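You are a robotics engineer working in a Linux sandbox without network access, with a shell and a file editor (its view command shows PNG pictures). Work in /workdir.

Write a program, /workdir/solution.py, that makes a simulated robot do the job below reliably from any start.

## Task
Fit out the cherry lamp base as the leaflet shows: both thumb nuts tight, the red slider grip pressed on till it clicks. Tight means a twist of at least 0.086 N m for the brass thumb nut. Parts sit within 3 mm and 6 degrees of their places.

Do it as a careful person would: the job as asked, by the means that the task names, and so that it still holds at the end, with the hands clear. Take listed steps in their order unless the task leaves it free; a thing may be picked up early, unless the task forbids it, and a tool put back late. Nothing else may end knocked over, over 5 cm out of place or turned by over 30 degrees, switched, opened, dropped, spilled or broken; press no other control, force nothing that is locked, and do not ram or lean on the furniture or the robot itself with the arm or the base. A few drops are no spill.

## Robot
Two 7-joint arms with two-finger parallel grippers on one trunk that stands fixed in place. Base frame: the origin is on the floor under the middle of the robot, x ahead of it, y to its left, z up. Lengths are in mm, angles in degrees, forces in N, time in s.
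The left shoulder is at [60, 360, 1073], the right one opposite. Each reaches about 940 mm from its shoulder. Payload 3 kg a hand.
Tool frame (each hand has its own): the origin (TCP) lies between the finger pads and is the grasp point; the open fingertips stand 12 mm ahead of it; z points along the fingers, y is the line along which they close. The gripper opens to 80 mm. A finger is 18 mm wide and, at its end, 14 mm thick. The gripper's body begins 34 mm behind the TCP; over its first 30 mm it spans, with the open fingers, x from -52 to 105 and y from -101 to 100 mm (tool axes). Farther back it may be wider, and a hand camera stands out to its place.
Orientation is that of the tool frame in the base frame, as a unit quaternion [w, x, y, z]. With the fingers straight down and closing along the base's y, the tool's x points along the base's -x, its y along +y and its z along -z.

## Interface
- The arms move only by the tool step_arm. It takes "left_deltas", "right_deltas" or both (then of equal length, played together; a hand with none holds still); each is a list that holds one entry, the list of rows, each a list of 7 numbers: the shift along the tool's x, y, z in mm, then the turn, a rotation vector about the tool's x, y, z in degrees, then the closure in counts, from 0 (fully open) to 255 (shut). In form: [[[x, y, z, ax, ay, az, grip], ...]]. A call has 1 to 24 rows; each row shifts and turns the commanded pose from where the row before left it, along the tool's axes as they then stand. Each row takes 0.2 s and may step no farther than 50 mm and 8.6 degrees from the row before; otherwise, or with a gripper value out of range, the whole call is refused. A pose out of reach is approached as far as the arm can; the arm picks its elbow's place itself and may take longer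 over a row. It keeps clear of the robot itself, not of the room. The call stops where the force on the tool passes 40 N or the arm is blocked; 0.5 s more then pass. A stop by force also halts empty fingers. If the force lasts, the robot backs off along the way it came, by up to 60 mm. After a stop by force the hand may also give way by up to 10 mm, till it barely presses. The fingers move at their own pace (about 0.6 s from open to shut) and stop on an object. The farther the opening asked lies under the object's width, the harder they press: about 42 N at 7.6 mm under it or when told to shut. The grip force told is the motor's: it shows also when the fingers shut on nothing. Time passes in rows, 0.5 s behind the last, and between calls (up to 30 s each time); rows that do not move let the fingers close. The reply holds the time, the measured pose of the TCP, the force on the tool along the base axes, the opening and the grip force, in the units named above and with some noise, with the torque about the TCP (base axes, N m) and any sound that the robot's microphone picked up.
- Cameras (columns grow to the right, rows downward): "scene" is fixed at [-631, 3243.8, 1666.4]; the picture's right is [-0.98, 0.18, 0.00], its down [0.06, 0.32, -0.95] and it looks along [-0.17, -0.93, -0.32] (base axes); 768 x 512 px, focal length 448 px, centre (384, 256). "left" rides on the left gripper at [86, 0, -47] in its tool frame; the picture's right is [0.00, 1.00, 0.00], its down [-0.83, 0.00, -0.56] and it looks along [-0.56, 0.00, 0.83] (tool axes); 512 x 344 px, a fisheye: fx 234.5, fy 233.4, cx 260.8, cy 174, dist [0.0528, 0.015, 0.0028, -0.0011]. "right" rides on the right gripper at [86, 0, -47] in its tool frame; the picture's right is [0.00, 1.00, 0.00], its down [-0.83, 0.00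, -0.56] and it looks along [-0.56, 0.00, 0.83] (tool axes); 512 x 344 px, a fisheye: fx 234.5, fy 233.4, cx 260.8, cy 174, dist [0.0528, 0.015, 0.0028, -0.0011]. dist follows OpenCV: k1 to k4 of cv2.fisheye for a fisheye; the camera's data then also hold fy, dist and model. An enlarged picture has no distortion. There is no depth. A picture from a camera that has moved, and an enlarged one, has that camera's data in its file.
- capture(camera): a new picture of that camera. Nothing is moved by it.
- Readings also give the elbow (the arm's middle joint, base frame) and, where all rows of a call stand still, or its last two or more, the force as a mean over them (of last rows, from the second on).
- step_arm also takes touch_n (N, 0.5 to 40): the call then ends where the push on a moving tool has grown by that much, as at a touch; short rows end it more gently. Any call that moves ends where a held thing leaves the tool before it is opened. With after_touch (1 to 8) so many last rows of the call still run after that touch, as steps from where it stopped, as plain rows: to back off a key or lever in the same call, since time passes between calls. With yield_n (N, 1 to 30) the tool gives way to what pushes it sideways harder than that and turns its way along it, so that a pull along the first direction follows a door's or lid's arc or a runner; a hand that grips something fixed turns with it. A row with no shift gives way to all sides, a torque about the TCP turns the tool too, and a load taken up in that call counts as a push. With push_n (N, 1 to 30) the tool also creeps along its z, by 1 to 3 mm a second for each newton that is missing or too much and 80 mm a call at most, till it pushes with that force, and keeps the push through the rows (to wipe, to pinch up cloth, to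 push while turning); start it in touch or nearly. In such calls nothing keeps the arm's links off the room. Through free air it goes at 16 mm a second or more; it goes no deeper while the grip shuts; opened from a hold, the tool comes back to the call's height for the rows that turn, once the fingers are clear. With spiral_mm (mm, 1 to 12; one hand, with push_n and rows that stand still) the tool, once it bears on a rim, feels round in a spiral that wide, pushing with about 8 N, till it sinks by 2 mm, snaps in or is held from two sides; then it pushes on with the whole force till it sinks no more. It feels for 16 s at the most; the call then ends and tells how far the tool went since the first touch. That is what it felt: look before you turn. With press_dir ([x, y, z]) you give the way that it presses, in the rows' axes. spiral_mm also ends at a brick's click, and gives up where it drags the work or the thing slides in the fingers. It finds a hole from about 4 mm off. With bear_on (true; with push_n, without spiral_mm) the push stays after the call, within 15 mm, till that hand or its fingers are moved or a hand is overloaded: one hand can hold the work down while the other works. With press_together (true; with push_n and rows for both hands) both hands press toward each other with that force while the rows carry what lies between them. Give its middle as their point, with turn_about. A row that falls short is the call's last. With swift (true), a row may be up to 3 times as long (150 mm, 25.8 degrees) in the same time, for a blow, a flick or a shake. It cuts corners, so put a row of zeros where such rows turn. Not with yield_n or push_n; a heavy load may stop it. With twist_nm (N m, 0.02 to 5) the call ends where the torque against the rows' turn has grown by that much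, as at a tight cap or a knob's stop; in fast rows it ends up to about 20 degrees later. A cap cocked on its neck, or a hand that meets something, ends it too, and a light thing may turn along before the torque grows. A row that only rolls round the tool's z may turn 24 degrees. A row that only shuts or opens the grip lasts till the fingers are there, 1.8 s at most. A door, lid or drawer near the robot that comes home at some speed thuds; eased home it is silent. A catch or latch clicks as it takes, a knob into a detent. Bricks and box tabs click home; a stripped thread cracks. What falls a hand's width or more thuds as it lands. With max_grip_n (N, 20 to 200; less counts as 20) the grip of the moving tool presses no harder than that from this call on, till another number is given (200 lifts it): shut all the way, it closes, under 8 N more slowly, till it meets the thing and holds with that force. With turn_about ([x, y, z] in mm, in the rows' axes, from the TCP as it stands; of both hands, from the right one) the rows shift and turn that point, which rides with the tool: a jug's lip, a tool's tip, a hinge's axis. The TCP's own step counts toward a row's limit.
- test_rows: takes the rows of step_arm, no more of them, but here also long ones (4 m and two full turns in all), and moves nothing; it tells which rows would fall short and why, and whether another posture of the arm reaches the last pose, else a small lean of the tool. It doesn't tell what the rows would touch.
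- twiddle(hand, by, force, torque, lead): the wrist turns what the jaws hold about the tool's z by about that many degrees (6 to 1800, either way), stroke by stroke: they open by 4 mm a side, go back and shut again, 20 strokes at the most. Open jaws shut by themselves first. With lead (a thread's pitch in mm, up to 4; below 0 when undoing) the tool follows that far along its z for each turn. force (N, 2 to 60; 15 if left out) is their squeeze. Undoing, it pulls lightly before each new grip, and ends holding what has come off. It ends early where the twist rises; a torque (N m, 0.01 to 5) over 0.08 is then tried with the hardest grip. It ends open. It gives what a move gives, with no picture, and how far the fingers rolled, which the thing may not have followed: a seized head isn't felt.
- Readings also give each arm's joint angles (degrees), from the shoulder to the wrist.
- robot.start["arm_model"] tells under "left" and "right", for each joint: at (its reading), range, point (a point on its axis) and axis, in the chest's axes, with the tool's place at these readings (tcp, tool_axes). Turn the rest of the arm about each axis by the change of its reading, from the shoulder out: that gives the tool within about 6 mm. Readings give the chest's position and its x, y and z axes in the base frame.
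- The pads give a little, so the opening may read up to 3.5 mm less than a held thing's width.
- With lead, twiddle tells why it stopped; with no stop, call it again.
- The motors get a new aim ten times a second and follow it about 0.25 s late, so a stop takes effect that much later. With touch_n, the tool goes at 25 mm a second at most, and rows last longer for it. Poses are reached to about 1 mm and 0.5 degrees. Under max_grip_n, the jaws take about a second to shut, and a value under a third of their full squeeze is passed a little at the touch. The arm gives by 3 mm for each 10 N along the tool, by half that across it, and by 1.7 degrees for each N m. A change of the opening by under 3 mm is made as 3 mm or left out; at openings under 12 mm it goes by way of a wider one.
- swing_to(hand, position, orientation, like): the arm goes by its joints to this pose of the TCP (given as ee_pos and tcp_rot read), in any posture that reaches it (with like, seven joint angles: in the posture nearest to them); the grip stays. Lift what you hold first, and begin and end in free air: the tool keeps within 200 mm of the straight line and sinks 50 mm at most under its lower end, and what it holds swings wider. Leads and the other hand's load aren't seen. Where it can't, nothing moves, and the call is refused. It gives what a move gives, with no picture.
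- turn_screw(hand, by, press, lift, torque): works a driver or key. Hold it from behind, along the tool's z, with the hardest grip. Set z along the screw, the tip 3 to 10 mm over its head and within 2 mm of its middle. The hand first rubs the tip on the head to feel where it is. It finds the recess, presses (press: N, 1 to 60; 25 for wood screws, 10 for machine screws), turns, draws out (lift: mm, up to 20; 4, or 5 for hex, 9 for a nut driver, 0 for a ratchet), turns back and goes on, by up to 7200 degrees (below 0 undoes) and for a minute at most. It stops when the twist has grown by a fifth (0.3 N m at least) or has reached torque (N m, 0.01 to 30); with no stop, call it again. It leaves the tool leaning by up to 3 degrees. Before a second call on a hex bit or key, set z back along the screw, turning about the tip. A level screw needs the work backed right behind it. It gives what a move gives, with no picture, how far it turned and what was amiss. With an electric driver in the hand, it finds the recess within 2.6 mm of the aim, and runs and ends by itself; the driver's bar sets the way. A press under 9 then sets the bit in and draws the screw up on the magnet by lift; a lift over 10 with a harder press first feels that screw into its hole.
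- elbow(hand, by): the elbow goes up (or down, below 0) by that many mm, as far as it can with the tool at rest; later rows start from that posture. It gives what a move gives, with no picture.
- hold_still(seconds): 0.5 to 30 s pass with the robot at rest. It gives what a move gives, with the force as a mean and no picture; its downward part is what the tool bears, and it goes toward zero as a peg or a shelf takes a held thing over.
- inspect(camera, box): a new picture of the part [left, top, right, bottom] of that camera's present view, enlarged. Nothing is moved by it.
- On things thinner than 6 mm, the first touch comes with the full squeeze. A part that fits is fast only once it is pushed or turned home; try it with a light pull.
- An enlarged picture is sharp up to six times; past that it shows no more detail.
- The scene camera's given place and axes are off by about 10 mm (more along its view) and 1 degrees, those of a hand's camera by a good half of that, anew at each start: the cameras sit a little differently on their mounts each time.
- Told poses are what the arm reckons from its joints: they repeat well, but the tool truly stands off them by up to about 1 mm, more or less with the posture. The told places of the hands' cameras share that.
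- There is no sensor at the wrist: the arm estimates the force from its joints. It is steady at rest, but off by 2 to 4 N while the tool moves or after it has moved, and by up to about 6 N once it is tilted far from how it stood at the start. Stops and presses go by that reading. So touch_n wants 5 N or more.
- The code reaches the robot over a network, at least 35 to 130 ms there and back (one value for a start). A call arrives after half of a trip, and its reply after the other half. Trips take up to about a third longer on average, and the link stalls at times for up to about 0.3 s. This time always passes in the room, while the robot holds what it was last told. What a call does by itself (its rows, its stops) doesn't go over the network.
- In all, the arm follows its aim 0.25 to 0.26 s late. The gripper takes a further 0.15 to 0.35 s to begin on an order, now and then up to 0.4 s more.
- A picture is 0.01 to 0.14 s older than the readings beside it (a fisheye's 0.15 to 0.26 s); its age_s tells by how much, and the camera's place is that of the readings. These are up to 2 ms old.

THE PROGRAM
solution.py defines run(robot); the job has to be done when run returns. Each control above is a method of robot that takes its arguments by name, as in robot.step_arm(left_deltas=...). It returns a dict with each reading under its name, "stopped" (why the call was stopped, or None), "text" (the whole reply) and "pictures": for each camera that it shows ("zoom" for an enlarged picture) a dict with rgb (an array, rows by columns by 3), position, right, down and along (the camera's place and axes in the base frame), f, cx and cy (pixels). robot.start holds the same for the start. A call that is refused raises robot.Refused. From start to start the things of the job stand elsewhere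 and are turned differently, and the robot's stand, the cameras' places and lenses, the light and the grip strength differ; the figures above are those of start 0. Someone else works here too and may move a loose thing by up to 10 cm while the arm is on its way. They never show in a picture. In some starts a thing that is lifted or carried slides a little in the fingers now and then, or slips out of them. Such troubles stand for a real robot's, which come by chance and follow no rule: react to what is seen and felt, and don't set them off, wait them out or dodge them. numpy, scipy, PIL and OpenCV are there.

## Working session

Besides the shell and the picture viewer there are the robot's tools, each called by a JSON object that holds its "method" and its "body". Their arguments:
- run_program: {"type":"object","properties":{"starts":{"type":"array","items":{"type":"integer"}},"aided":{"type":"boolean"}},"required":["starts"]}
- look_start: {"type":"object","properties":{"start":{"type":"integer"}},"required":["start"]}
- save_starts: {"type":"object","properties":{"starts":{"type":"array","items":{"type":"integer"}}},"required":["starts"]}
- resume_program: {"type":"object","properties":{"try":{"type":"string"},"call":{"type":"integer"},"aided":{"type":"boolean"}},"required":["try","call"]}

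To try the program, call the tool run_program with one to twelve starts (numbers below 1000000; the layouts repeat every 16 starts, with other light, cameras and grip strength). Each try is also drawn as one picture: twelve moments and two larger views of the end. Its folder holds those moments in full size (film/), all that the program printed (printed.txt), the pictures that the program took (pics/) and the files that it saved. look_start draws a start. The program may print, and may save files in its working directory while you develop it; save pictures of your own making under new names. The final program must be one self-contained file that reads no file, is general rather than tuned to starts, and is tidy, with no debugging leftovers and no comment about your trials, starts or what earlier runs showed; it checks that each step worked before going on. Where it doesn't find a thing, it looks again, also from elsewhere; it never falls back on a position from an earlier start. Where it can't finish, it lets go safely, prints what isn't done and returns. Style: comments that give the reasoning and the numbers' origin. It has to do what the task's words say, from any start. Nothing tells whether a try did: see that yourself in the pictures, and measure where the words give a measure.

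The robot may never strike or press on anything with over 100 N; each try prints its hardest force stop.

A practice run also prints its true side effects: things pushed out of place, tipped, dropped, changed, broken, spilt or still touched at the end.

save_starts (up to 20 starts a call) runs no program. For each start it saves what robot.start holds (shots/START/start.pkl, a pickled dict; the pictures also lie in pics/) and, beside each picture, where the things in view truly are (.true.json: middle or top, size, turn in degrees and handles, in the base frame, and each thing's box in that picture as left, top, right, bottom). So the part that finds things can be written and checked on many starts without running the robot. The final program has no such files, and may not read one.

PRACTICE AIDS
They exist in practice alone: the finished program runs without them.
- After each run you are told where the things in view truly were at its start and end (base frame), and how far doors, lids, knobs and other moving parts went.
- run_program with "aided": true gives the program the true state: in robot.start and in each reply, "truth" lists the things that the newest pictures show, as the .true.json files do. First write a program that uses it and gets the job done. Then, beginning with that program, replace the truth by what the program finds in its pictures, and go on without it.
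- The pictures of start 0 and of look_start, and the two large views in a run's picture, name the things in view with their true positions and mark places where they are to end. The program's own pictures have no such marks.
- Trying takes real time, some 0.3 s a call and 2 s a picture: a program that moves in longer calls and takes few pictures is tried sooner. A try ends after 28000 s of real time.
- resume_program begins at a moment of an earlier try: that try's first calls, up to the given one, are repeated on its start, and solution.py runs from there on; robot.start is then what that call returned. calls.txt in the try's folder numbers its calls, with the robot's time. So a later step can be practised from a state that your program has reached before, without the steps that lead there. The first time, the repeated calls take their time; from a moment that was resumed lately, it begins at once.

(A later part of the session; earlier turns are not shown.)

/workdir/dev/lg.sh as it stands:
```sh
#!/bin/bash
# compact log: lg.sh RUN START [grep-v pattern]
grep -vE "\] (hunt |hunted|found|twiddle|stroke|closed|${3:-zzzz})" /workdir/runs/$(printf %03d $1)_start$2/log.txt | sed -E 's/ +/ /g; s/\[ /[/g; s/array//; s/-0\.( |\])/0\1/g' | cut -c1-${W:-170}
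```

```bash
cd /workdir/dev; cat p5_survey.py
```

```text
# ------------------------------------------------------------------------------ the kit

HOVER = 65.0        # this far over a grasp, the part lies in the middle of the camera's picture
LEVEL = (3, 3, 0.3, 0.05, 0.05, 3)      # spread of a pose that is known to stand level


def plain(red, blue):
    return abs(red) < 0.2 and abs(blue) < 0.25


LEANS = np.unique(np.outer((-1, 1), (0, 5, 8, 10, 12, 14, 17, 20, 24, 28, 33, 40, 47, 52, 57, 62, 70, 80, 90, 110, 132, 140, 147, 180)))
# The tool's pose in the part's frame, the part's width there, and whether it will do for fitting the part.
Grasp = namedtuple("Grasp", "tool width cost fits")


def pinch(axes, width, length, bounds, tip, spare=False):
    """The grasps on two opposite faces, `width` apart, `length` long and between the heights `bounds`.

    The faces stand upright across y of `axes`, a frame on the part, and the camera looks along its x.
    The fingertips come down to the height `tip`; from the side or from below, as on a fallen part, the
    pads aim at the faces' middle. Grasps higher up or off the middle hold less well. On a narrow part the
    hand may be rolled a little, which lifts one end of its wide body. Such grasps, and a `spare` pinch,
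    only serve to bring the part to where it can be taken better.
    """
    slides = [0, 2.5, 5] + [0.3 * length] * (length > 25) + [0.5 * length] * (length > 20)
    options = {(side * slide, 0) for slide in slides for side in (-1, 1)} | ({(0, 5), (0, -5)} if width < 20 else set())
    grasps = []
    for (slide, roll), lean in product(sorted(options), LEANS):
        face = np.stack(np.meshgrid(np.unique((slide + np.arange(-12, 13)).clip(-length / 2, length / 2)),
                                    0, np.arange(*bounds, 0.5)), -1)[0]
        if abs(lean) < 50:
            height, lifts = tip + 4 * np.cos(np.radians(lean)) + 8 * np.sin(np.radians(abs(lean))), (0, 2.5, 5, 8)
        else:
            height, lifts = np.mean(bounds), (-7, -3.5, 0, 3.5, 7)
        for lift in lifts:
            tool = nudge((slide, 0, height + lift, roll, 0, 0)) @ hand_down((0, 0, 0), 0, lean) @ frame((0, 0, -8))
            x, _, z = np.moveaxis(apply(inv(tool), face), -1, 0)
            if ((abs(x) <= 7) & (z > -6) & (z < 11)).sum(1).max() >= 6:     # 3 mm of the face bear on the pads
                cost = 0.5 * np.sqrt(abs(slide)) + 0.5 * abs(roll) + (0.8 if abs(lean) < 50 else 0.2) * abs(lift)
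                fits = not (spare or slide or roll or lift > 2.5 or abs(lean) > 20)
                grasps.append(Grasp(axes @ tool, width, cost + 3 * spare, fits))
    return grasps


class Part(Body):
    """A part of the kit.

    `seat` is its place in the lamp base's frame. From `mouth` over that on it can catch on something,
    and the hand brings it to `drop` over it. Turns by `step` about its upright axis leave it as it was.
    `colour` judges log(red / green) and log(blue / green), the mat being grey.
    """

    def __init__(self, name, shape, grasps, seat, mouth, drop=0.0, step=180, colour=plain, rest=0.0, squeeze=30):
        super().__init__(shape)
        self.name, self.grasps, self.seat, self.mouth, self.drop = name, grasps, frame(seat), mouth, drop
        self.colour, self.rest, self.squeeze = colour, rest, squeeze
        self.round = step < 180
        self.turns = np.array([flat(0, 0, 0, yaw) for yaw in range(0, 360, step)])
        self.height = shape.tops()[:, 2].max()
        self.done = False
        self.left_at = None     # where a hand last had it or touched it
        self.misses = []        # places where a closer look did not find it

    def spread(self, spread):
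        return np.array(spread, float) * (1, 1, 1, 1, 1, 1e-3 if self.round else 1)

    def lose(self):
        self.misses.append(self.pose[:3, 3])
        self.pose = None

    def missed(self, pose):
        return sum(norm(place - pose[:3, 3]) < 10 for place in self.misses)

    def settled(self, pose, yaw):
        """A pose found in the pictures, freed of what can only be the fit's error. Round parts face `yaw`."""
        middle = frame((0, 0, self.height / 2))
        if self.name == "thumb nut" and tilt_of(pose) > 90:     # its two ends are alike
            pose = pose @ middle @ frame(axes=turn((180, 0, 0))) @ inv(middle)
        if np.radians(tilt_of(pose)) * abs(self.shape.tops()[:, :2]).max() < 1.5:
            pose = flat(*(pose @ middle)[:3, 3], yaw if self.round else yaw_of(pose)) @ inv(middle)
        elif self.round:        # turned so that its y axis, along which the fingers close, is level
            pose = pose @ flat(0, 0, 0, np.degrees(np.arctan2(pose[2, 1], pose[2, 0])))
        gap = Body(self.shape, pose).outline(0)[:, 2].min() - BENCH_Z
        return raised(pose, -gap) if gap < 3 else pose


def kit():
    """The parts in the leaflet's order. The thin-walled ones are held more gently."""
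    along, across = np.eye(4), flat(0, 0, 0, 90)

    def block(length, width, bounds, tip):
        return pinch(along, width, length, bounds, tip) + pinch(across, length, width, bounds, tip)

    def fallen(length, width, height):
        """By top and bottom, for a small part that has fallen on its side."""
        return pinch(frame((0, 0, height / 2), turn((90, 0, 0))), height, length,
                     (-width / 2, width / 2), 1.5 - width / 2, spare=True)

    def nut(side):
        """A nut is screwed on about the tool's axis, so the hand must stand upright on it."""
        grasps = [grasp._replace(fits=grasp.fits and tilt_of(grasp.tool) > 179)
                  for grasp in pinch(along, 15.8, 0, (0, 10.7), 1.2) + fallen(10, 15.8, 10.7)]
        return Part("thumb nut", nut_shape(), grasps, (side * STUD_X, 0, 7.8), 4.2, drop=4.2, step=15, squeeze=44,
                    colour=lambda red, blue: blue < -0.08 and red - blue > 0.12 and red < 0.45)
    return [
        # The liner sinks deeper than the fingers may go: it is let go with the tips 1.7 mm over the base.
        Part("pocket liner", liner_shape(), block(67.0, 42.6, (0, 26.5), 18.0), (0, 0, -30), 30, drop=13.7,
             colour=lambda red, blue: blue - red > 0.22),
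        Part("dimmer module", module_shape(),
             block(56.0, 24.1, (21.8, 30.8), 23.5) + pinch(along, 32.2, 56.2, (0, 19.5), 10, spare=True),
             (0, 0, -21.8), 20),
        Part("dimmer insert", insert_shape(), block(66.8, 34.4, (0, 9.9), 2.0), (0, 0, 0.5), 10),
        # The plate is taken by its top step, as its full width leaves the open jaws no play,
        # or at the end of the arm's reach by the bar beside its window.
        Part("switch plate", plate_shape(),
             pinch(along, 61.5, 100, (2, 7.5), 2.7)
             + [grasp for x in (-44.5, 44.5) for grasp in pinch(flat(x, 0, 0, 90), 20.5, 18, (2, 7.5), 2.7, spare=True)],
             (0, 0, 0), 13, rest=PLATE_REST),
        nut(-1), nut(1),
        Part("slider grip", grip_shape(), block(11.9, 26.7, (0, 12.7), 2.5) + fallen(11.9, 26.7, 12.7), (0, 0, 11), 6,
             squeeze=44, colour=lambda red, blue: red > 0.2 and blue > -0.2),
        Part("pierced dome", dome_shape(), pinch(along, 47.2, 0, (0, 22.5), 8.0), (0, POST_Y, 0), 10, step=15)]


def jaws_for(width):
    """The opening with which the fingers come down round a part."""
    return width + 8


# ------------------------------------------------------------------------------ finding things

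class Survey:
    """Finds the bench, the lamp base and the parts, and keeps the room's map up to date."""

    def __init__(self, arms, parts):
        self.arms, self.parts = arms, parts
        self.base = Body(base_shape())
        self.fixtures = []
        self.white = {}
        self.stale = True       # whether the bench has to be looked over anew
        for arm in arms:
            Fit([], [], camera=(4, 4, 4, 0.6, 0.6, 0.6), finger_views=[arm.first_view]).search()
            arm.finger_view = arm.zoom((100, 124, 420, 344))
        self.room = Room(arms, self.find_bench())

    def find_bench(self):
        views = [arm.first_view for arm in self.arms]
        for roll in (30, -60, 0):
            plan = Plan(flat(0, 0, BENCH_Z), (250, 1250), (-850, 850), 4.0)
            score, pose = plan.matches(views, bench_shape(), 0, np.arange(-70, 71), 1)[0]
            if score > 0.38:
                bench = Body(bench_shape(), pose)
                Fit(views, [(bench, (6, 6, 0.1, 0.01, 0.01, 1))]).refine()
                return bench
            for arm in self.arms:       # turning on the spot is all that is safe while the wall is unknown
                arm.line(arm.aim @ flat(0, 0, 0, roll))
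                views.append(arm.capture())
        raise Trouble("the bench with the grey mat is not to be seen")

    def bodies(self, but=None):
        return [body for body in [self.base, *self.fixtures, *self.parts] if body.pose is not None and body is not but]

    def scan(self, from_behind):
        """Pictures all along the bench, 80 mm apart: a wide and an enlarged one from each place."""
        bench = self.room.bench.pose
        heading, lean, xs = (180, -15, range(110, -61, -20)) if from_behind else (0, 0, range(-65, -166, -20))
        stations = {arm: [] for arm in self.arms}
        for y in range(-170, 471, 80):
            poses = [bench @ hand_down((x, y, 285), heading, lean) for x in xs]
            arm = min(self.arms, key=lambda arm: norm(arm.chain.shoulder - poses[0][:3, 3]))
            stations[arm] += [pose for pose, ok in zip(poses, self.room.reaches(arm, poses)) if ok][:1]
        wide, close = [], []
        for arm in self.arms[::-1]:
            if stations[arm]:
                self.room.park(self.room.other(arm))
                arm.open_to(80)
            for pose in stations[arm]:
                self.room.travel(arm, pose)
                wide.append(arm.capture())
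                close.append(arm.zoom((131, 0, 381, 250)))      # all that the fingers leave free
        return wide, close

    def sweep(self):
        """Looks the bench over from the front, and from behind if something is still missing."""
        loose = [part for part in self.parts if not part.done]
        for part in loose:
            part.pose = None
        for from_behind in (False, True):
            wide, close = self.scan(from_behind)
            if not self.find_base(close):
                continue
            first = not self.white
            if first:
                self.calibrate(close)
            if first or not from_behind:
                self.room.learn([stereo(a, b) for a, b in zip(wide, wide[1:]) if a.arm is b.arm])
            if first:
                self.room.forget(self.base)
                self.room.update([self.base])
                self.calibrate(close + self.circle_base())
            self.find_parts(close, [part for part in loose if part.pose is None])
            for body in self.bodies():
                self.room.forget(body)
            self.room.update(self.bodies())
            if all(part.pose is not None for part in loose):
                break
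        if self.base.pose is None:
            raise Trouble("the lamp base is not to be seen")
        self.stale = False

    def base_middle(self):
        """Points around the pocket and the post."""
        return apply(self.base.pose, [(x, y, 0) for x in (-70, 70) for y in (-55, 85)])

    def circle_base(self):
        """Close pictures of the base from opposite sides, in which a camera's errors show reversed."""
        arm = min(self.arms, key=lambda arm: norm(arm.chain.shoulder - self.base.pose[:3, 3]))
        self.room.park(self.room.other(arm))
        views = []
        for heading in yaw_of(self.room.bench.pose) + np.array([0, -45, 45, -90, 90]):
            poses = [hand_down(self.base.pose[:3, 3] + (0, 0, height), heading + yaw)
                     for height, yaw in ((140, 0), (80, -90), (80, 90))]
            if self.room.reaches(arm, poses).all():
                for pose in poses:
                    self.room.travel(arm, pose)
                    views.append(arm.zoom_on(self.base_middle(), most=300))
                break
        return views

    def move_base(self, pose):
        """What is fitted already goes with the base."""
        for part in self.parts:
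            if part.done:
                part.pose = pose @ inv(self.base.pose) @ part.pose
        self.base.pose = pose

    def find_base(self, views):
        shape = base_shape()
        for part in self.parts:
            if part.done:
                shape.add(part.shape, part.seat[:3, 3])
        # Front and back differ only by the post, so a base that is known is not taken to have turned round.
        yaws = np.arange(-180, 180, 2) if self.base.pose is None else (
            yaw_of(inv(self.room.bench.pose) @ self.base.pose) + np.arange(-60, 61, 2))
        plan = Plan(self.room.bench.pose, (-230, 260), (-340, 340), 2.0)
        score, pose = plan.matches(views, shape, BASE_HEIGHT, yaws, 1)[0]
        if score > 0.27:
            base = Body(shape, pose)
            Fit(views, [(base, LEVEL)]).refine()
            if self.base.pose is None or norm(apply(inv(self.base.pose) @ base.pose, (60, 0, 0)) - (60, 0, 0)) > 4:
                self.move_base(base.pose)
        return self.base.pose is not None

    def calibrate(self, views):
        """The cameras sit a little differently each time: the base and the fingers tell how."""
        spread = np.array([3, 3, 0.6, 0.05, 0.05, 1])
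        mat = apply(self.room.bench.pose, [(x, y, 0) for x in range(-150, 150, 15) for y in range(-280, 281, 15)])
        for arm in sorted(self.arms, key=lambda arm: norm(arm.chain.shoulder - self.base.pose[:3, 3])):
            mine = [view for view in views if view.arm is arm] or [arm.first_view]
            Fit(mine, [(self.base, spread)], camera=(2, 2, 2, 0.6, 0.6, 0.6), finger_views=[arm.finger_view]).refine(20)
            spread = spread / 10        # the nearer arm has settled where the base is
            grey = np.concatenate([view.colours(mat, [self.base]) for view in mine + [arm.first_view]])
            self.white[arm] = np.median(grey[grey.mean(1) >= np.median(grey.mean(1))], axis=0)
        Fit(views, [(self.room.bench, (6, 6, 0.1, 0.01, 0.01, 1))]).refine(12)

    def coloured_like(self, part, body, views):
        """Whether the body has the part's colour in the picture that shows it best lit."""
        points = body.tops(3)
        seen = [np.median(colours, axis=0) - self.white[view.arm] for view in views
                for colours in [view.colours(points, [self.base])] if len(colours) > len(points) / 3]
        if not seen:
            return False
        red, green, blue = max(seen, key=np.mean)
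        return part.colour(red - green, blue - green)

    def find_parts(self, views, parts):
        """Larger parts first, since the small ones' outlines also fit details of the large."""
        plan = Plan(self.room.bench.pose, (-230, 260), (-340, 480), 1.5)
        for part in sorted(parts, key=lambda part: -np.ptp(part.shape.tops(), axis=0).max()):
            taken = np.any([self.room.footprint(body, 2) for body in self.bodies() if body not in self.fixtures], axis=0)
            yaws = [0] if part.round else np.arange(0, 180, 110 / np.ptp(part.shape.tops()[:, 0]) + 1)
            found = []
            for rest in {0.0, part.rest}:
                for score, pose in plan.matches(views, part.shape, rest, yaws, 10, [self.base]):
                    body = Body(part.shape, pose)
                    under = self.room.footprint(body, 0)
                    if score < 0.2 or taken[under].mean() > 0.2 or np.percentile(self.room.clutter[under], 80) > part.height + rest + 22:
                        continue
                    score += Fit(views, [(body, part.spread(LEVEL))], self.bodies()).refine(4)
                    score -= 0.15 * part.missed(body.pose)
                    if score > 0.62 and self.coloured_like(part, body, views):
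                        found.append((score, body.pose))
            log('found', part.name, *[f'{s:.2f}@{p[:3, 3].round(1)}' for s, p in sorted(found, key=lambda f: -f[0])[:2]])
            if found:
                part.pose = max(found, key=lambda find: find[0])[1]
                if part.pose[2, 3] > BENCH_Z + 6 and not self.fixtures:
                    block = Shape()
                    block.solid((-55, -32, -PLATE_REST), (55, 32, 0))
                    self.fixtures.append(Body(block, part.pose))

    def look_round(self, place):
        """Pictures of a place from up to four sides, from a height at which the hand clears the post."""
        arm = min(self.arms, key=lambda arm: norm(arm.chain.shoulder - place))
        out = place - arm.chain.shoulder
        stations = {}
        for heading in (0, -80, 80, 180, -40, 40):
            over = flat(*place[:2], HIGH, np.degrees(np.arctan2(out[1], out[0])) + heading)
            poses = [over @ hand_down((-back, 0, 0), 0, lean) for back, lean in ((15, 0), (-15, -12), (50, 0), (100, 18))]
            good = self.room.reaches(arm, poses) & (self.room.clearance(poses, 80) >= MARGINS[-1])
            if good.any() and len(stations) < 4:
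                stations[heading] = poses[good.argmax()]
        views = []
        for heading in sorted(stations):
            self.room.park(self.room.other(arm))
            self.room.travel(arm, stations[heading])
            if arm.closure:
                arm.open_to(80)
            views.append(arm.zoom((121, 0, 391, 270)))
        return views

    def hunt(self, part, place):
        """Looks for a part that may have fallen over, within 100 mm of a place."""
        known = self.bodies(part)
        self.room.update(known)
        views = self.look_round(place)
        if len(views) < 2:
            return
        steps = np.arange(-100, 101, 4.0)
        places = np.array([(x, y, 0) for x in steps for y in steps if np.hypot(x, y) < 115]) + place * (1, 1, 0)
        ground = self.room.ground(known)
        hunt = Hunt(views, part.shape, known)

        def judge(pose):
            body = Body(part.shape, pose)
            fit = Fit(views, [(body, (3, 3, 3, 8, 8, 8))], known)
            support = fit.refine(8) - 0.1 * part.missed(body.pose)
            sound = support > 0.4 and fit.evidence[0] > 6 * len(views) and self.coloured_like(part, body, views)
            log('hunt', part.name, round(support, 2), round(fit.evidence[0]), six(body.pose), round(tilt_of(body.pose)), sound)
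            return sound * fit.evidence[0], body.pose
        evidence, pose = max(map(judge, hunt.search(places, ground)), key=lambda find: find[0])
        if evidence > 0:
            # Most parts have the same outline in several positions: their smaller features decide.
            pose = max(map(judge, hunt.turned_over(pose)), key=lambda find: find[0])[1]
            part.pose = part.settled(pose, yaw_of(self.base.pose))
            self.room.forget(part)
        log('result', part.name, round(evidence), *([six(part.pose), round(tilt_of(part.pose))] if evidence > 0 else []))
        for view in views: log('hunted', part.name, view=view, bodies=[part] if evidence > 0 else [], screens=self.bodies())

    def locate(self, part):
        """Looks where the part was left, then over the whole bench, and then closely, piece by piece."""
        if part.pose is None and part.left_at is not None and not self.stale:
            self.hunt(part, part.left_at)
        if part.pose is not None and not self.stale:
            return
        self.sweep()
        places = list(apply(self.room.bench.pose, list(product((-105, 85), (-210, -30, 150, 330), (0,)))))
        if part.left_at is not None:        # it may have fallen over, and a sweep does not tell which side is up
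            likely = part.left_at if part.pose is None else part.pose[:3, 3]
            places = sorted(places + [likely], key=lambda place: norm(place - likely))
            part.pose = None
        while part.pose is None and places:
            self.hunt(part, places.pop(0))
        if part.pose is None:
            raise Trouble(f"the {part.name} is not to be seen")
```

```bash
cd /workdir/dev; cat p4_room.py; cat p3_arm.py
```

```text
# ------------------------------------------------------------------------------ the room

MARGINS = (0, 1, 2, 3, 5, 8, 12)        # the steps in which clearance is told
HIGH = BENCH_Z + 165                # a TCP this high carries any part clear over the post


def leaning_board(points):
    """The largest steep plane among the points, as a leaflet on its stand is.

    Returns its pose (x along its foot, y up its face) and the x at which it stands, or None.
    """
    points = points[points[:, 2] > BENCH_Z + 50]
    if len(points) < 3000:
        return None
    random = np.random.default_rng(0)
    some = points[random.integers(len(points), size=3000)]
    a, b, c = some[:1500].reshape(3, -1, 3)
    normals = np.cross(b - a, c - a)
    normals /= norm(normals, axis=1, keepdims=True) + 1e-9
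    near = abs(some @ normals.T - (a * normals).sum(1)) < 6
    counts = near.sum(0) * (abs(normals[:, 2]) > 0.2) * (abs(normals[:, 2]) < 0.75)
    on = some[near[:, counts.argmax()]]
    if counts.max() * len(points) / len(some) < 2500 or np.ptp(np.percentile(on[:, 2], (5, 95))) < 70:
        return None
    for _ in range(3):
        middle = on.mean(0)
        normal = np.linalg.svd(on - middle, full_matrices=False)[2][2]
        on = points[abs((points - middle) @ normal) < 8]
    normal *= np.sign(normal[2])
    along = np.cross((0, 0, 1), normal) / norm(normal[:2])
    up = np.cross(normal, along)
    pose = frame(middle - up * (middle[2] - BENCH_Z) / up[2], np.column_stack([along, up, normal]))
    counts, bounds = np.histogram(apply(inv(pose), on)[:, 0], np.arange(-1000, 1001))
    stands = ndimage.binary_closing(ndimage.uniform_filter1d(counts, 5) >= 3, np.ones(80))
    stands = ndimage.binary_opening(stands, np.ones(90))        # narrower stretches are chance
    return (pose, bounds[:-1][stands]) if stands.any() else None


class Room:
    """Where the arms may go: the bench with its wall, what stands on it, and the other arm."""

    CELL, CORNER, SIZE = 2.0, (-400.0, -440.0), (460, 600)      # the height map, in the bench's frame

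    def __init__(self, arms, bench):
        self.arms, self.bench = arms, bench
        self.clutter = np.zeros(self.SIZE, np.float32)      # heights of what is not part of the kit
        self.boards = np.zeros(self.SIZE, np.float32)       # heights of the leaflets
        self.heights, self.grown = self.clutter, []
        self.update([])

    def cells(self, points):
        """The map's cells under the points, and the points' heights over the bench."""
        local = apply(inv(self.bench.pose), points)
        cells = ((local[..., :2] - self.CORNER) / self.CELL).astype(int).clip(0, np.array(self.SIZE) - 1)
        return (cells[..., 0], cells[..., 1]), local[..., 2]

    def paint(self, heights, points):
        np.maximum.at(heights, *self.cells(points))
        return heights

    def spread(self, heights, by, operation=cv2.MORPH_DILATE):
        size = 2 * int(by / self.CELL + 0.5) + 1
        return cv2.morphologyEx(heights, operation, cv2.getStructuringElement(cv2.MORPH_ELLIPSE, (size, size)))

    def learn(self, clouds):
        """Takes in the points of several stereo pairs."""
        clouds = [cloud[cloud[:, 2] > BENCH_Z + 18] for cloud in clouds]    # lower down, the noise rules
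        self.boards = np.zeros(self.SIZE, np.float32)
        while True:
            board = leaning_board(np.concatenate(clouds))
            if board is None:
                break
            pose, stretches = board
            up = np.arange(0, 320, 1.2)
            for x in stretches:
                self.paint(self.boards, apply(pose, np.c_[x + 0 * up, up, 0 * up + 2]))
            clouds = [cloud[(abs(on[:, 2]) > 20) | (abs(on[:, :1] - stretches[::8]).min(1) > 15)]
                      for cloud in clouds for on in [apply(inv(pose), cloud)]]
        trees = [cKDTree(cloud) for cloud in clouds]
        self.clutter = np.zeros(self.SIZE, np.float32)
        for cloud in clouds:        # a point counts where another pair bears it out
            votes = sum(np.isfinite(tree.query(cloud, 4, distance_upper_bound=4)[0][:, -1]) for tree in trees)
            self.paint(self.clutter, cloud[votes >= 2] + (0, 0, 3))

    def footprint(self, body, margin):
        rows, columns = self.cells(body.tops(5))[0]
        mask = cv2.fillConvexPoly(np.zeros(self.SIZE, np.uint8), cv2.convexHull(np.c_[columns, rows].astype(np.int32)), 1)
        return self.spread(mask, margin) > 0

    def forget(self, body):
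        """Takes what stereo made of a known body, stray points included, out of the clutter."""
        self.clutter[self.footprint(body, 10)] = 0
        self.clutter[self.footprint(body, 24) & (self.clutter < min(body.tops()[:, 2].max() - BENCH_Z + 28, 52))] = 0

    def update(self, bodies):
        """Draws the map anew, with these bodies on it."""
        # Stereo sees edges only: the plain faces between them are filled in.
        self.heights = np.maximum(self.spread(self.clutter, 16, cv2.MORPH_CLOSE), self.boards)
        for body in bodies:
            self.paint(self.heights, body.tops())
        self.heights[:, :int((BENCH_END - self.CORNER[1]) / self.CELL)] = 2000
        self.grown = [self.spread(self.heights, margin) for margin in MARGINS]

    def ground(self, bodies):
        """A function that tells how high these bodies, or the bench, stand under points."""
        heights = np.zeros(self.SIZE, np.float32)
        for body in bodies:
            self.paint(heights, body.tops())
        return lambda points: BENCH_Z + heights[self.cells(points)[0]]

    def clearance(self, poses, opening, load=()):
        """For each pose of a hand, the largest of the margins that it keeps; -1 if none."""
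        fingers = finger_points(opening)
        points = np.r_[fingers, np.reshape(load, (-1, 3)), HAND]
        # The fingertips are meant to come down close over what the part rests on.
        share = np.r_[np.zeros(len(fingers)), np.ones(len(points) - len(fingers))]
        kept = np.full(len(poses), -1.0)
        for i, pose in enumerate(poses):
            cells, z = self.cells(apply(pose, points))
            for margin, grown in zip(MARGINS, self.grown):
                if (z < grown[cells] + np.maximum(share * margin, 0.9)).any():
                    break
                kept[i] = margin
        return kept

    def other(self, arm):
        return self.arms[self.arms[0] is arm]

    def wall_gap(self, arm, joints):
        centres, radii = arm.chain.balls(joints)
        return (apply(inv(self.bench.pose), centres)[..., 1] - BENCH_END - radii).min(1)

    def arm_gap(self, arm, joints):
        """For each posture, the least room between this arm and the other, hands included."""
        def balls(arm, joints):
            centres, radii = arm.chain.balls(joints)
            hand = arm.chain.forward(joints)[0] @ (0, 0, -70, 1)
            return np.concatenate([centres, hand[:, None, :3]], 1), np.r_[radii, 125]
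        other = self.other(arm)
        (mine, radii), (others, _) = balls(arm, joints), balls(other, other.joints[None])
        return (norm(mine[:, :, None] - others[0], axis=-1) - radii[:, None] - radii).min((1, 2))

    def postures(self, arm, *stages):
        """Joints for each pose of the first stage, from which the arm can go on to those of the others.

        The elbow stays straight up unless a joint's limit or the wall is in the way. NaN where none serves.
        """
        result = np.full((len(stages[0]), 7), np.nan)
        left = np.ones(len(result), bool)
        for elbow in (0, 25, -25, 50, -50):
            some = np.flatnonzero(left)
            for poses in stages[::-1]:
                if len(some):
                    joints, reached, within = arm.chain.solve(np.asarray(poses)[some], elbow)
                    left[some[~reached]] &= elbow != 0
                    sound = reached & within & (self.wall_gap(arm, joints) > 6)
                    some, joints = some[sound], joints[sound]
            if len(some):
                result[some], left[some] = joints, False
        return result

    def reaches(self, arm, poses):
        return np.isfinite(self.postures(arm, poses)[:, 0])

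    def travel(self, arm, target, over=0.0):
        """Swings to a pose, or `over` it: straight, else over the top, else by way of the bench's front."""
        def high(pose):
            return raised(pose, max(HIGH - pose[2, 3], 0))

        def front(pose):
            place = apply(self.bench.pose, (-130, 0, 240))
            place[:2] += 0.15 * (arm.chain.shoulder - place)[:2]
            return frame(place, pose[:3, :3])
        start, goal, best = arm.pose, backed(target, over), None
        last = self.postures(arm, [goal], [target])[0]
        for route in ([goal], [high(start), goal], [high(goal), goal], [high(start), high(goal), goal],
                      [high(start), front(start), front(goal), high(goal), goal]):
            route = [b for a, b in zip([start] + route, route) if abs(a - b).max() > 1e-6] or [goal]
            stops = np.r_[self.postures(arm, route[:-1]), [last]]
            if np.isnan(stops).any():
                continue
            path = np.concatenate([np.linspace(a, b, int(abs(b - a).max() / 1.5) + 2)
                                   for a, b in zip([arm.joints, *stops], stops)])
            room = np.min([self.clearance(arm.chain.forward(path)[0], arm.opening, arm.load),
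                           self.wall_gap(arm, path), self.arm_gap(arm, path) - 10], axis=0)
            if best is None or room.min() > best[0]:
                best = room.min(), route, stops
            if room.min() >= min(MARGINS[-1], room[0], room[-1]) > 0:
                break
        else:
            if best is None or best[0] < min(2, room[0]):
                raise Trouble(f"the {arm.name} arm has no clear way to {goal[:3, 3].round()}")
        for pose, joints in zip(*best[1:]):
            stopped = arm.swing(pose, joints)
            if stopped:
                raise Trouble(f"the {arm.name} arm was stopped on its way: {stopped}")

    def park(self, arm):
        """Draws an arm back before its own shoulder, as far outward as the wall allows."""
        side = np.sign(arm.chain.shoulder[1])
        goals = [hand_down(arm.chain.shoulder * (1, 1, 0) + (330, side * out, 1080)) for out in (150, 75, 0, -75, -150)]
        hand_gap = apply(inv(self.bench.pose), np.array(goals)[:, :3, 3])[:, 1] - BENCH_END - 110
        gap = np.nan_to_num(np.minimum(self.wall_gap(arm, self.postures(arm, goals)), hand_gap), nan=-1e3)
        goal = goals[np.minimum(gap, 40).argmax()]
        if norm(goal[:3, 3] - arm.pose[:3, 3]) > 80:
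            self.travel(arm, goal)

# ------------------------------------------------------------------------------ arms

class Chain:
    """An arm's joints as robot.start tells them, worked for many postures at once."""

    def __init__(self, model, chest):
        self.zero, self.range = np.array(model["at"]), np.array(model["range"], float)
        self.points = apply(chest, model["point"])
        self.axes = np.array(model["axis"]) @ chest[:3, :3].T
        self.axes /= norm(self.axes, axis=1, keepdims=True)
        self.tool = chest @ frame(model["tcp"], Rotation.from_matrix(np.transpose(model["tool_axes"])).as_matrix())
        self.shoulder = self.points[0]

    def forward(self, joints):
        """Tool poses, and a point on each joint's axis and that axis."""
        pose = np.tile(np.eye(4), (len(joints), 1, 1))
        points, axes = [], []
        for i, (point, axis) in enumerate(zip(self.points, self.axes)):
            points.append(pose[:, :3, :3] @ point + pose[:, :3, 3])
            axes.append(pose[:, :3, :3] @ axis)
            angle = np.radians(joints[:, i] - self.zero[i])[:, None, None]
            cross = np.cross(np.eye(3), axis)
            link = np.tile(np.eye(4), (len(joints), 1, 1))
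            link[:, :3, :3] += np.sin(angle) * cross + (1 - np.cos(angle)) * cross @ cross
            link[:, :3, 3] = point - link[:, :3, :3] @ point
            pose = pose @ link
        return pose @ self.tool, np.stack(points, 1), np.stack(axes, 1)

    def solve(self, goals, elbow):
        """Postures for the tool poses, the third joint swinging the elbow aside by `elbow`.

        Also tells which poses the arm is long enough for, and which postures keep the joints' limits.
        """
        goals = np.asarray(goals)
        out = goals[:, :3, 3] - self.shoulder
        joints = np.tile([0.0, 30, elbow, 95, 0, 55, 0], (len(goals), 1))
        joints[:, 0] = np.degrees(np.arctan2(out[:, 1], out[:, 0])) * np.sign(self.axes[0, 2])
        pose, _, axes = self.forward(joints)
        sine = (np.cross(pose[:, :3, 1], goals[:, :3, 1]) * axes[:, 6]).sum(1)
        joints[:, 6] = np.degrees(np.arctan2(sine, (pose[:, :3, 1] * goals[:, :3, 1]).sum(1)))
        for _ in range(25):
            pose, points, axes = self.forward(joints)
            spin = Rotation.from_matrix(goals[:, :3, :3] @ pose[:, :3, :3].transpose(0, 2, 1)).as_rotvec()
            error = np.c_[(goals - pose)[:, :3, 3] / 300, spin]
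            rate = np.concatenate([np.cross(axes, pose[:, None, :3, 3] - points) / 300, axes], 2)
            rate[:, 2] = 0
            change = np.linalg.solve(rate @ rate.transpose(0, 2, 1) + 1e-4 * np.eye(7), rate @ error[..., None])
            change = np.degrees(change[..., 0])
            joints += change / np.maximum(1, abs(change).max(1, keepdims=True) / 20)
            joints[:, 3] = joints[:, 3].clip(32, None)      # the arm is at full stretch at 27
        middle = self.range[6].mean()
        joints[:, 6] = wrap(joints[:, 6] - middle) + middle
        within = ((joints > self.range[:, 0] + 6) & (joints < self.range[:, 1] - 6)).all(1)
        return joints, norm(error, axis=1) < 0.002, within

    def balls(self, joints):
        """Centres and radii of balls that hold the elbow, the forearm and the wrist."""
        pose, points, axes = self.forward(joints)
        centres = [points[:, 3] - 72 * axes[:, 3], points[:, 3] + 72 * axes[:, 3],
                   (points[:, 3] + points[:, 5]) / 2, points[:, 5], points[:, 5] + 72 * axes[:, 5],
                   pose[:, :3, 3] - 230 * pose[:, :3, 2]]
        return np.stack(centres, 1), np.array([58, 58, 80, 66, 58, 60])


def box_points(low, high, step):
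    """Points on the faces of a box."""
    axes = [np.linspace(a, b, int(abs(b - a) / step) + 2) for a, b in zip(low, high)]
    grid = np.stack(np.meshgrid(*axes, indexing="ij"), -1)
    inner = np.zeros(grid.shape[:3], bool)
    inner[1:-1, 1:-1, 1:-1] = True
    return grid[~inner]


# The hand in its tool frame: the data sheet's outline, split up as the other hand's camera shows it.
HAND = np.concatenate([box_points(*box) for box in (
    ((-20, -101, -50), (20, 101, -34), 7),          # body, lower part
    ((-26, -101, -100), (26, 101, -50), 10),        # body, upper part
    ((-52, -17, -80), (-26, 17, -43), 7),           # box on its side
    ((26, -7, -100), (80, 7, -72), 10),             # camera's bracket
    ((-40, -92, -152), (40, 102, -100), 16),        # the wrist's button grip and cable
    ((-42, -42, -230), (42, 42, -152), 20))]
    + [apply(frame((90.5, 0, -67), turn((0, -34, 0))), box_points((-14, -16, -13), (14, 16, 13), 6))])     # camera


def finger_points(opening):
    half = opening / 2
    slant = box_points((-10, 0, -22), (10, 14.2, -7), 5)
    slant[:, 1] += half - 0.8 * (slant[:, 2] + 7)
    one = np.r_[box_points((-9, half, -7), (9, half + 14.2, 12), 4), slant,
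                box_points((-11, half + 7, -34), (11, half + 27, -22), 6)]
    return np.r_[one, one * (1, -1, 1)]


class Arm:
    """One arm: its moves, its fingers and its camera."""

    def __init__(self, link, name):
        self.link, self.name = link, name
        start = link.last
        chest = frame(start["chest position"], np.transpose(start["chest axes"]))
        self.chain = Chain(start["arm_model"][name], chest)
        self.aim = self.pose        # the commanded pose, from which rows count
        self.closure = 0
        self.gripped = 0.0          # the opening at which the fingers took hold
        self.part, self.held, self.load = None, None, np.zeros((0, 3))
        self.camera_error = np.eye(4)
        self.camera_mount, self.mount_count = np.eye(4), 0
        self.first_view = self.finger_view = self.view(start["pictures"][name])

    def reading(self, what):
        return self.link.last[f"{self.name}_{what}"]

    @property
    def pose(self):
        w, x, y, z = self.reading("tcp_rot")
        return frame(self.reading("ee_pos"), Rotation.from_quat([x, y, z, w]).as_matrix())

    @property
    def joints(self):
        return np.array(self.reading("joint angles"), float)

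    @property
    def opening(self):
        return float(self.reading("grip_width"))

    @property
    def holding(self):
        return self.held is not None and self.opening > self.gripped - 3

    def hold(self, part, pose):
        """Notes the pose and the points, in the tool frame, of what the hand holds, or that it has let go."""
        if self.part is not None:
            self.part.left_at = (self.pose @ self.held)[:3, 3]
        self.part, self.held = part, pose
        self.load = np.zeros((0, 3)) if part is None else Body(part.shape, pose).outline(0)[::4]

    def view(self, picture):
        """Wraps a picture. The told mount is averaged, as the told turn has only three digits."""
        view = View(picture, self, self.opening)
        off = inv(self.pose @ self.camera_mount) @ view.told
        self.mount_count += 1
        self.camera_mount = self.camera_mount @ nudge(np.r_[off[:3, 3], turn_vector(off[:3, :3])] / self.mount_count)
        return view

    def capture(self):
        self.link.settle()
        return self.view(self.link.call("capture", camera=self.name)["pictures"][self.name])

    def zoom(self, box, focal=np.inf):
        """An enlarged picture, shrunk again if its focal length is over `focal`."""
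        self.link.settle()
        picture = dict(self.link.call("inspect", camera=self.name, box=[int(v) for v in box])["pictures"]["zoom"])
        share = min(1.0, focal / picture["f"])
        picture["rgb"] = cv2.resize(picture["rgb"], None, fx=share, fy=share, interpolation=cv2.INTER_AREA)
        picture.update({key: picture[key] * share for key in ("f", "fy", "cx", "cy") if key in picture})
        return self.view(picture)

    def zoom_on(self, points, least=84, most=260):
        """An enlarged picture that holds the points; under 84 pixels there is no more detail.

        At more than 4.5 pixels a mm, the parts' rounded edges would no longer look sharp.
        """
        seen = apply(inv(self.pose @ self.camera_mount @ self.camera_error), points)
        pixels = self.first_view.pixels(seen)
        size = np.clip(np.ptp(pixels, axis=0).max() + 16, least, most)
        middle = np.clip((pixels.min(0) + pixels.max(0)) / 2, size / 2,
                         np.array(self.first_view.rgb.shape[1::-1]) - size / 2)
        return self.zoom([*(middle - size / 2), *(middle + size / 2)], 4.5 * norm(seen.mean(0)))

    def rows(self, rows, **options):
        """Plays rows of six numbers; returns why they were stopped, or None."""
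        rows = [[*map(float, row), self.closure] for row in rows]
        reply = self.link.call("step_arm", **{f"{self.name}_deltas": [rows]}, **options)
        for row in rows:
            self.aim = self.aim @ nudge(row[:6])
        if reply["stopped"]:
            self.aim = self.pose
        return reply["stopped"]

    def line(self, goal, stride=25.0, **options):
        """Moves straight to a pose in rows of `stride` mm; returns why it stopped short, or None."""
        way = inv(self.aim) @ goal
        spin = turn_vector(way[:3, :3])
        count = int(max(norm(way[:3, 3]) / stride, norm(spin) / 6)) + 1
        rows = [[*(turn(spin * i / count).T @ way[:3, 3] / count), *(spin / count)] for i in range(count)]
        for first in range(0, count, 24):
            stopped = self.rows(rows[first:first + 24], **options)
            if stopped:
                return stopped
        return None

    def open_to(self, width, **options):
        self.closure = int(np.clip(round(255 * (1 - width / 80)), 0, 255))
        self.rows([np.zeros(6)], **options)

    def swing(self, goal, joints, halvings=3):
        """Goes by the joints, in two halves where the way is long or refused as a whole."""
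        if abs(joints - self.joints).max() < 120 or not halvings:
            x, y, z, w = Rotation.from_matrix(goal[:3, :3]).as_quat()
            try:
                reply = self.link.call("swing_to", hand=self.name, position=goal[:3, 3].tolist(),
                                       orientation=[float(v) for v in (w, x, y, z)], like=joints.tolist())
                self.aim = self.pose if reply["stopped"] else goal
                return reply["stopped"]
            except Refusal:
                if not halvings:
                    raise
        middle = (self.joints + joints) / 2
        return (self.swing(self.chain.forward(middle[None])[0][0], middle, halvings - 1)
                or self.swing(goal, joints, halvings - 1))

    def twiddle(self, by, squeeze):
        """Screws on what is between the fingers; returns how far they rolled and why they stopped."""
        reply = self.link.call("twiddle", hand=self.name, by=float(by), force=squeeze, lead=PITCH, torque=TIGHTEN)
        self.aim, self.closure = self.pose, int(255 * (1 - self.opening / 80))
        return reply["fingers rolled"], reply["stopped"]


class Link:
    """The robot, with its newest readings at hand."""

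    def __init__(self, robot):
        self.robot, self.last = robot, robot.start
        self.moved = self.clicked = False

    def call(self, tool, **arguments):
        try:
            reply = getattr(self.robot, tool)(**arguments)
        except self.robot.Refused as refusal:
            raise Refusal(f"{tool} was refused: {refusal}") from refusal
        if "clock" in reply:
            self.last = reply
        self.clicked |= any(sound in str(reply.get("heard")) for sound in ("snap", "click"))
        self.moved = tool in ("step_arm", "swing_to", "twiddle")
        return reply

    def settle(self):
        """A move's last millimetres come late, and a picture is up to 0.26 s older than its pose."""
        if self.moved:
            self.call("hold_still", seconds=0.6)
```

```bash
cd /workdir/dev; cat t_plan.py; W=200 ./lg.sh 37 8 | tail -60
```

```text
from load import *
import load as L_
ims=[]
def survey(s):
    link,arms,fish,zoom,tr=load(s); parts=kit()
    for a in arms: a.zoom=(lambda a: lambda box:a.first_view)(a)
    sv=Survey(arms,parts); sv.scan=lambda b:(fish,zoom); sv.circle_base=lambda:[]
    L_.log=lambda *a:None
    sv.sweep(); L_.log=print
    for p in parts:
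        T=[t for t in tr if t['name'].split()[-1]==p.name.split()[-1]]
        if p.pose is None:
            T=[t for t in T if all(q.pose is None or norm(q.pose[:2,3]-t['centre'][:2])>8 for q in parts)]
            print('MISSING',p.name,[t['centre'] for t in T]); p.pose=flat(*T[0]['centre'][:2],BENCH_Z,T[0]['yaw'])
        elif min(norm(p.pose[:2,3]-t['centre'][:2]) for t in T)>4: print('WRONG',p.name,p.pose[:3,3],[t['centre'] for t in T])
    sv.room.update(sv.bodies())
    return sv,parts,arms,tr
if __name__=='__main__':
  for s in map(int,sys.argv[1:]):
    print('=====',s); t0=time.time(); sv,parts,arms,tr=survey(s)
    pl=Planner(sv); t1=time.time()
    for p in parts:
        try:
            for _ in range(3):
                w=pl.plan(p); p.pose=raised(w.goal,-p.drop*w.final)
                if w.final: break
                if tilt_of(p.pose)>1: p.pose=flat(*p.pose[:2,3],BENCH_Z,yaw_of(p.pose))
        except Trouble as e: print('TROUBLE',e); p.pose=sv.base.pose@p.seat
        p.done=True
    print('times',round(t1-t0,1),round(time.time()-t1,1),flush=True)
[3306 c1415] result dimmer insert 45 [918.08 -211.3 766.16 101.39 -80.49 -61.63] 118
[3306 c1415] checkpoint TROUBLE no hand has the room and the reach to take the dimmer insert
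[3365 c1432] result dimmer insert 0
[3467 c1488] result dimmer insert 0
[3520 c1503] result dimmer insert 0
[3572 c1518] result dimmer insert 0
[3623 c1532] result dimmer insert 59 [523.17 -132.12 760.08 98.87 97.6 45.15] 131
[3623 c1532] plan dimmer insert right merit -0.2 w 66.8 cost 0.0 at [0. 6. 0] leans 1 42 yaws 180 15 clear [12. 12.] elbow [0. 0.] to (([572., -128.]), 90)
[3657 c1536] sight dimmer insert 0.23 [4.86 -1.04 -0.06 0 0 0.06] #245
[3685 c1553] result dimmer insert 0
[3785 c1609] result dimmer insert 0
[3836 c1624] result dimmer insert 0
[3888 c1639] result dimmer insert 0
[3937 c1653] result dimmer insert 55 [514.02 -53.83 757.68 65.59 -65.65 -70.84] 85
[3937 c1653] plan dimmer insert left merit 1.0 w 66.8 cost 0.0 at [0. 7. 9.] leans 23 48 yaws 1 0 clear [12. 5.] elbow [0. 0.] to (([582., 2.]), 14)
[3980 c1659] sight dimmer insert 0.27 [0.66 -0.34 -0.02 0. 0 -0.64] #266
[4007 c1676] result dimmer insert 0
[4109 c1732] result dimmer insert 0
[4163 c1747] result dimmer insert 0
[4216 c1762] result dimmer insert 0
[4267 c1776] result dimmer insert 0
[4319 c1791] result dimmer insert 0
[4372 c1806] result dimmer insert 0
[4424 c1821] result dimmer insert 46 [920.76 -222.7 772.75 -58.16 -105.98 34. ] 118
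[4424 c1821] checkpoint TROUBLE no hand has the room and the reach to take the dimmer insert
[4483 c1838] result dimmer insert 0
[4585 c1894] result dimmer insert 0
[4637 c1909] result dimmer insert 0
[4688 c1924] result dimmer insert 0
[4739 c1938] result dimmer insert 0
[4791 c1953] result dimmer insert 0
[4842 c1968] result dimmer insert 0
[4894 c1983] result dimmer insert 49 [918.08 -247.54 773.96 -53.73 -107.58 31.32] 118
[4894 c1983] checkpoint TROUBLE no hand has the room and the reach to take the dimmer insert
[4955 c2000] result dimmer insert 0
[5055 c2056] result dimmer insert 0
[5108 c2071] result dimmer insert 0
[5161 c2086] result dimmer insert 0
[5213 c2100] result dimmer insert 0
[5265 c2115] result dimmer insert 0
[5318 c2130] result dimmer insert 0
[5370 c2145] result dimmer insert 39 [922.53 -216.28 771.77 -129. -62.42 63.19] 127
[5370 c2145] checkpoint TROUBLE no hand has the room and the reach to take the dimmer insert
[5431 c2162] result dimmer insert 0
[5533 c2218] result dimmer insert 0
[5586 c2233] result dimmer insert 0
[5639 c2248] result dimmer insert 0
[5692 c2262] result dimmer insert 0
[5744 c2277] result dimmer insert 0
[5797 c2292] result dimmer insert 0
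[5849 c2307] result dimmer insert 0
[5902 c2322] result dimmer insert 81 [519.82 -347.98 758.29 -54.84 -50.92 82.38] 67
[5902 c2322] plan dimmer insert left merit 5.5 w 66.8 cost 0.0 at [0. 4. 16.] leans 35 33 yaws 3 15 clear [12. 12.] elbow [0. 0.] to (([572., -128.]), 0)
[5939 c2325] checkpoint TROUBLE the left arm has no clear way to [506. -343. 833.]
[5939 c2325] plan dimmer insert left merit 4.0 w 66.8 cost 0.0 at [0 -4. 16.] leans 35 33 yaws -177 0 clear [12. 5.] elbow [0. 0.] to (([572., -128.]), 0)
[5952 c2326] checkpoint TROUBLE the left arm has no clear way to [506. -343. 833.]
[5952 c2326] plan dimmer insert left merit 4.4 w 66.8 cost 0.0 at [0. 5. 16.] leans 28 40 yaws 3 75 clear [12. 12.] elbow [0. 0.] to (([572., -128.]), 0)
[5964 c2327] checkpoint TROUBLE the left arm has no clear way to [507. -343. 834.]
[5964 c2327] plan dimmer insert left merit 2.6 w 66.8 cost 0.0 at [0 -4. 16.] leans 35 33 yaws -177 0 clear [12. 5.] elbow [0. 0.] to (([572., -128.]), 0)
[5977 c2328] checkpoint TROUBLE the left arm has no clear way to [506. -343. 833.]
```

```bash
cd /workdir/dev; W=200 ./lg.sh 37 4 | tail -42 | head -24; cat x_log.py x_slip.py x_hunt.py
```

```text
[742 c487] plan dimmer module right merit -17.7 w 56.0 cost 1.7356554957709782 at [0 -20. 29.] leans 17 20 yaws -4 60 clear [0. 12.] elbow [0. 0.] to (([572., -349.]), 90)
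[773 c491] sight dimmer module 0.29 [6. -3.71 0.08 0. 0 -1.74] #38
[790 c504] result dimmer module 0
[924 c598] result dimmer module 70 [891.21 -307.2 757.74 -44.48 32.4 -106.37] 47
[924 c598] checkpoint TROUBLE no hand has the room and the reach to take the dimmer module
[967 c611] result dimmer module 0
[1100 c705] result dimmer module 38 [919.95 -292.43 786.06 -112.05 120.35 -21.75] 159
[1100 c705] checkpoint TROUBLE no hand has the room and the reach to take the dimmer module
[1143 c718] result dimmer module 0
[1278 c812] result dimmer module 83 [900.13 -288.98 753.36 43.06 39.57 79.07] 53
[1278 c812] checkpoint TROUBLE no hand has the room and the reach to take the dimmer module
[1320 c825] result dimmer module 0
[1455 c919] result dimmer module 70 [894.55 -317.11 754.02 -41.36 42.74 -89.1 ] 53
[1455 c919] plan dimmer module right merit -5.5 w 56.0 cost 2.435655495770978 at [0 -20. 26.] leans 17 20 yaws -6 60 clear [5. 12.] elbow [0. 0.] to (([572., -349.]), 90)
[1489 c923] sight dimmer module 0.3 [7.28 -0.69 0.04 0. 0 0.38] #67
[1506 c936] result dimmer module 0
[1642 c1030] result dimmer module 136 [941.53 -294.57 768.71 92.39 -100.04 -49.16] 127
[1642 c1030] checkpoint TROUBLE no hand has the room and the reach to take the dimmer module
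[1685 c1043] result dimmer module 0
[1819 c1137] result dimmer module 90 [898.29 -311.91 756.51 37.09 41.66 69.29] 52
[1819 c1137] checkpoint TROUBLE no hand has the room and the reach to take the dimmer module
[1863 c1150] result dimmer module 0
[1999 c1244] result dimmer module 0
[2040 c1257] result dimmer module 106 [941.62 -294.05 769.42 95.52 -93.99 -54.96] 124

# ---- development logging
import pickle
np.set_printoptions(suppress=True,linewidth=200,precision=2)
LOG={'n':0,'link':None}
def six(p): return np.r_[p[:3,3],turn_vector(p[:3,:3])].round(2)
def log(*a,view=None,bodies=(),screens=None):
    if view is not None:
        LOG['n']+=1; k=1
        im=np.ascontiguousarray((255*(view.rgb[...,::-1]/255)**0.7).astype(np.uint8))
        for b in bodies:
            p=apply(b.pose,b.edges(view.pose[:3,3])); p=p[view.sees(p[:,::2],bodies if screens is None else screens).all(1)]
            for q in view.project(p): cv2.polylines(im,[(q[1:4]*16).astype(np.int32)],False,(0,255,0),1,cv2.LINE_AA,4)
        cv2.imwrite(f"o{LOG['n']:03d}_{a[0]}.jpg",im[::-1,::-1])
        pickle.dump(dict(data=view.data,opening=view.opening,error=view.arm.camera_error,mount=view.arm.camera_mount,poses=[b.pose for b in bodies],what=a[:2]),open(f"o{LOG['n']:03d}_{a[0]}.pkl",'wb'))
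        a=a+(f"#{LOG['n']}",)
    with open('log.txt','a') as f: print(f"[{LOG['link'].last['clock']:.0f} c{LOG['link'].calls}]" if LOG['link'] else '',*a,file=f)
_call=Link.call
def _logged(self,tool,**k):
    LOG['link']=self; self.calls=getattr(self,'calls',0)+1
    r=_call(self,tool,**k)
    t=r.get('text','')
    if r.get('heard'): log('   HEARD:',r['heard'])
    if r.get('stopped') and 'twist' not in r['stopped']: log('   STOP:',tool,r['stopped'][:90])
    return r
Link.call=_logged

class _P(pickle.Pickler):
    def persistent_id(self,o):
        if LOG['link'] is not None and o is LOG['link'].robot: return ('robot',)
        if isinstance(o,type) and globals().get(o.__name__) is o and o.__module__==Link.__module__: return ('g',o.__name__)
        if type(o).__name__=='function' and o.__module__==Link.__module__: return ('f',o.__name__)
        return None
def checkpoint(job,name=''):
    with open(f"state_c{job.link.calls}.pkl",'wb') as f: _P(f).dump(job)
    log('checkpoint',name)
def restore(robot,path):
    class U(pickle.Unpickler):
        def persistent_load(self,p):
            return robot if p[0]=='robot' else globals().get(p[1])
    job=U(open(path,'rb')).load()
    for old,new in zip(job.parts,kit()):
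        keep={k:getattr(old,k) for k in ('pose','done','misses','left_at') if hasattr(old,k)}
        old.__class__=new.__class__; old.__dict__.update(new.__dict__); old.__dict__.update(keep)
    job.link.last=robot.start; LOG['link']=job.link
    return job

# practice only: lets parts fall on the way
_carry=Job.carry
DROPS={}
QUOTA={'pocket liner':1,'dimmer module':1,'dimmer insert':1,'switch plate':1,'thumb nut':2,'slider grip':3,'pierced dome':1}
ATTEMPTS=12
def _dropping(self,arm,part,goal):
    rnd=DROPS.setdefault('r',np.random.default_rng(int(abs(self.base.pose[0,3]*1000))))
    final=self.off_seat(part,goal)[0]<3
    if final and DROPS.get(id(part),0)<QUOTA[part.name]:
        DROPS[id(part)]=DROPS.get(id(part),0)+1
        a=arm.pose; b=backed(goal@inv(arm.held),HOVER); s=rnd.uniform(0.1,1)
        hand=frame((1-s)*a[:3,3]+s*b[:3,3],(a if s<0.5 else b)[:3,:3]@turn((0,rnd.uniform(-12,12),0))); hand[2,3]=max(hand[2,3],BENCH_Z+rnd.uniform(125,165))
        self.room.travel(arm,hand)
        d=rnd.normal(size=2)*7
        arm.closure=0
        arm.rows([(d[0],d[1],0,0,0,0)]*4)
        arm.gripped=99
        raise Trouble('PRACTICE DROP '+part.name)
    return _carry(self,arm,part,goal)
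Job.carry=_dropping

_look_round=Survey.look_round
def _lr(self,place):
    views=_look_round(self,place)
    LOG['h']=LOG.get('h',0)+1
    with open(f"hunt{LOG['h']}.pkl",'wb') as f: _P(f).dump((self,views,place))
    return views
Survey.look_round=_lr
```

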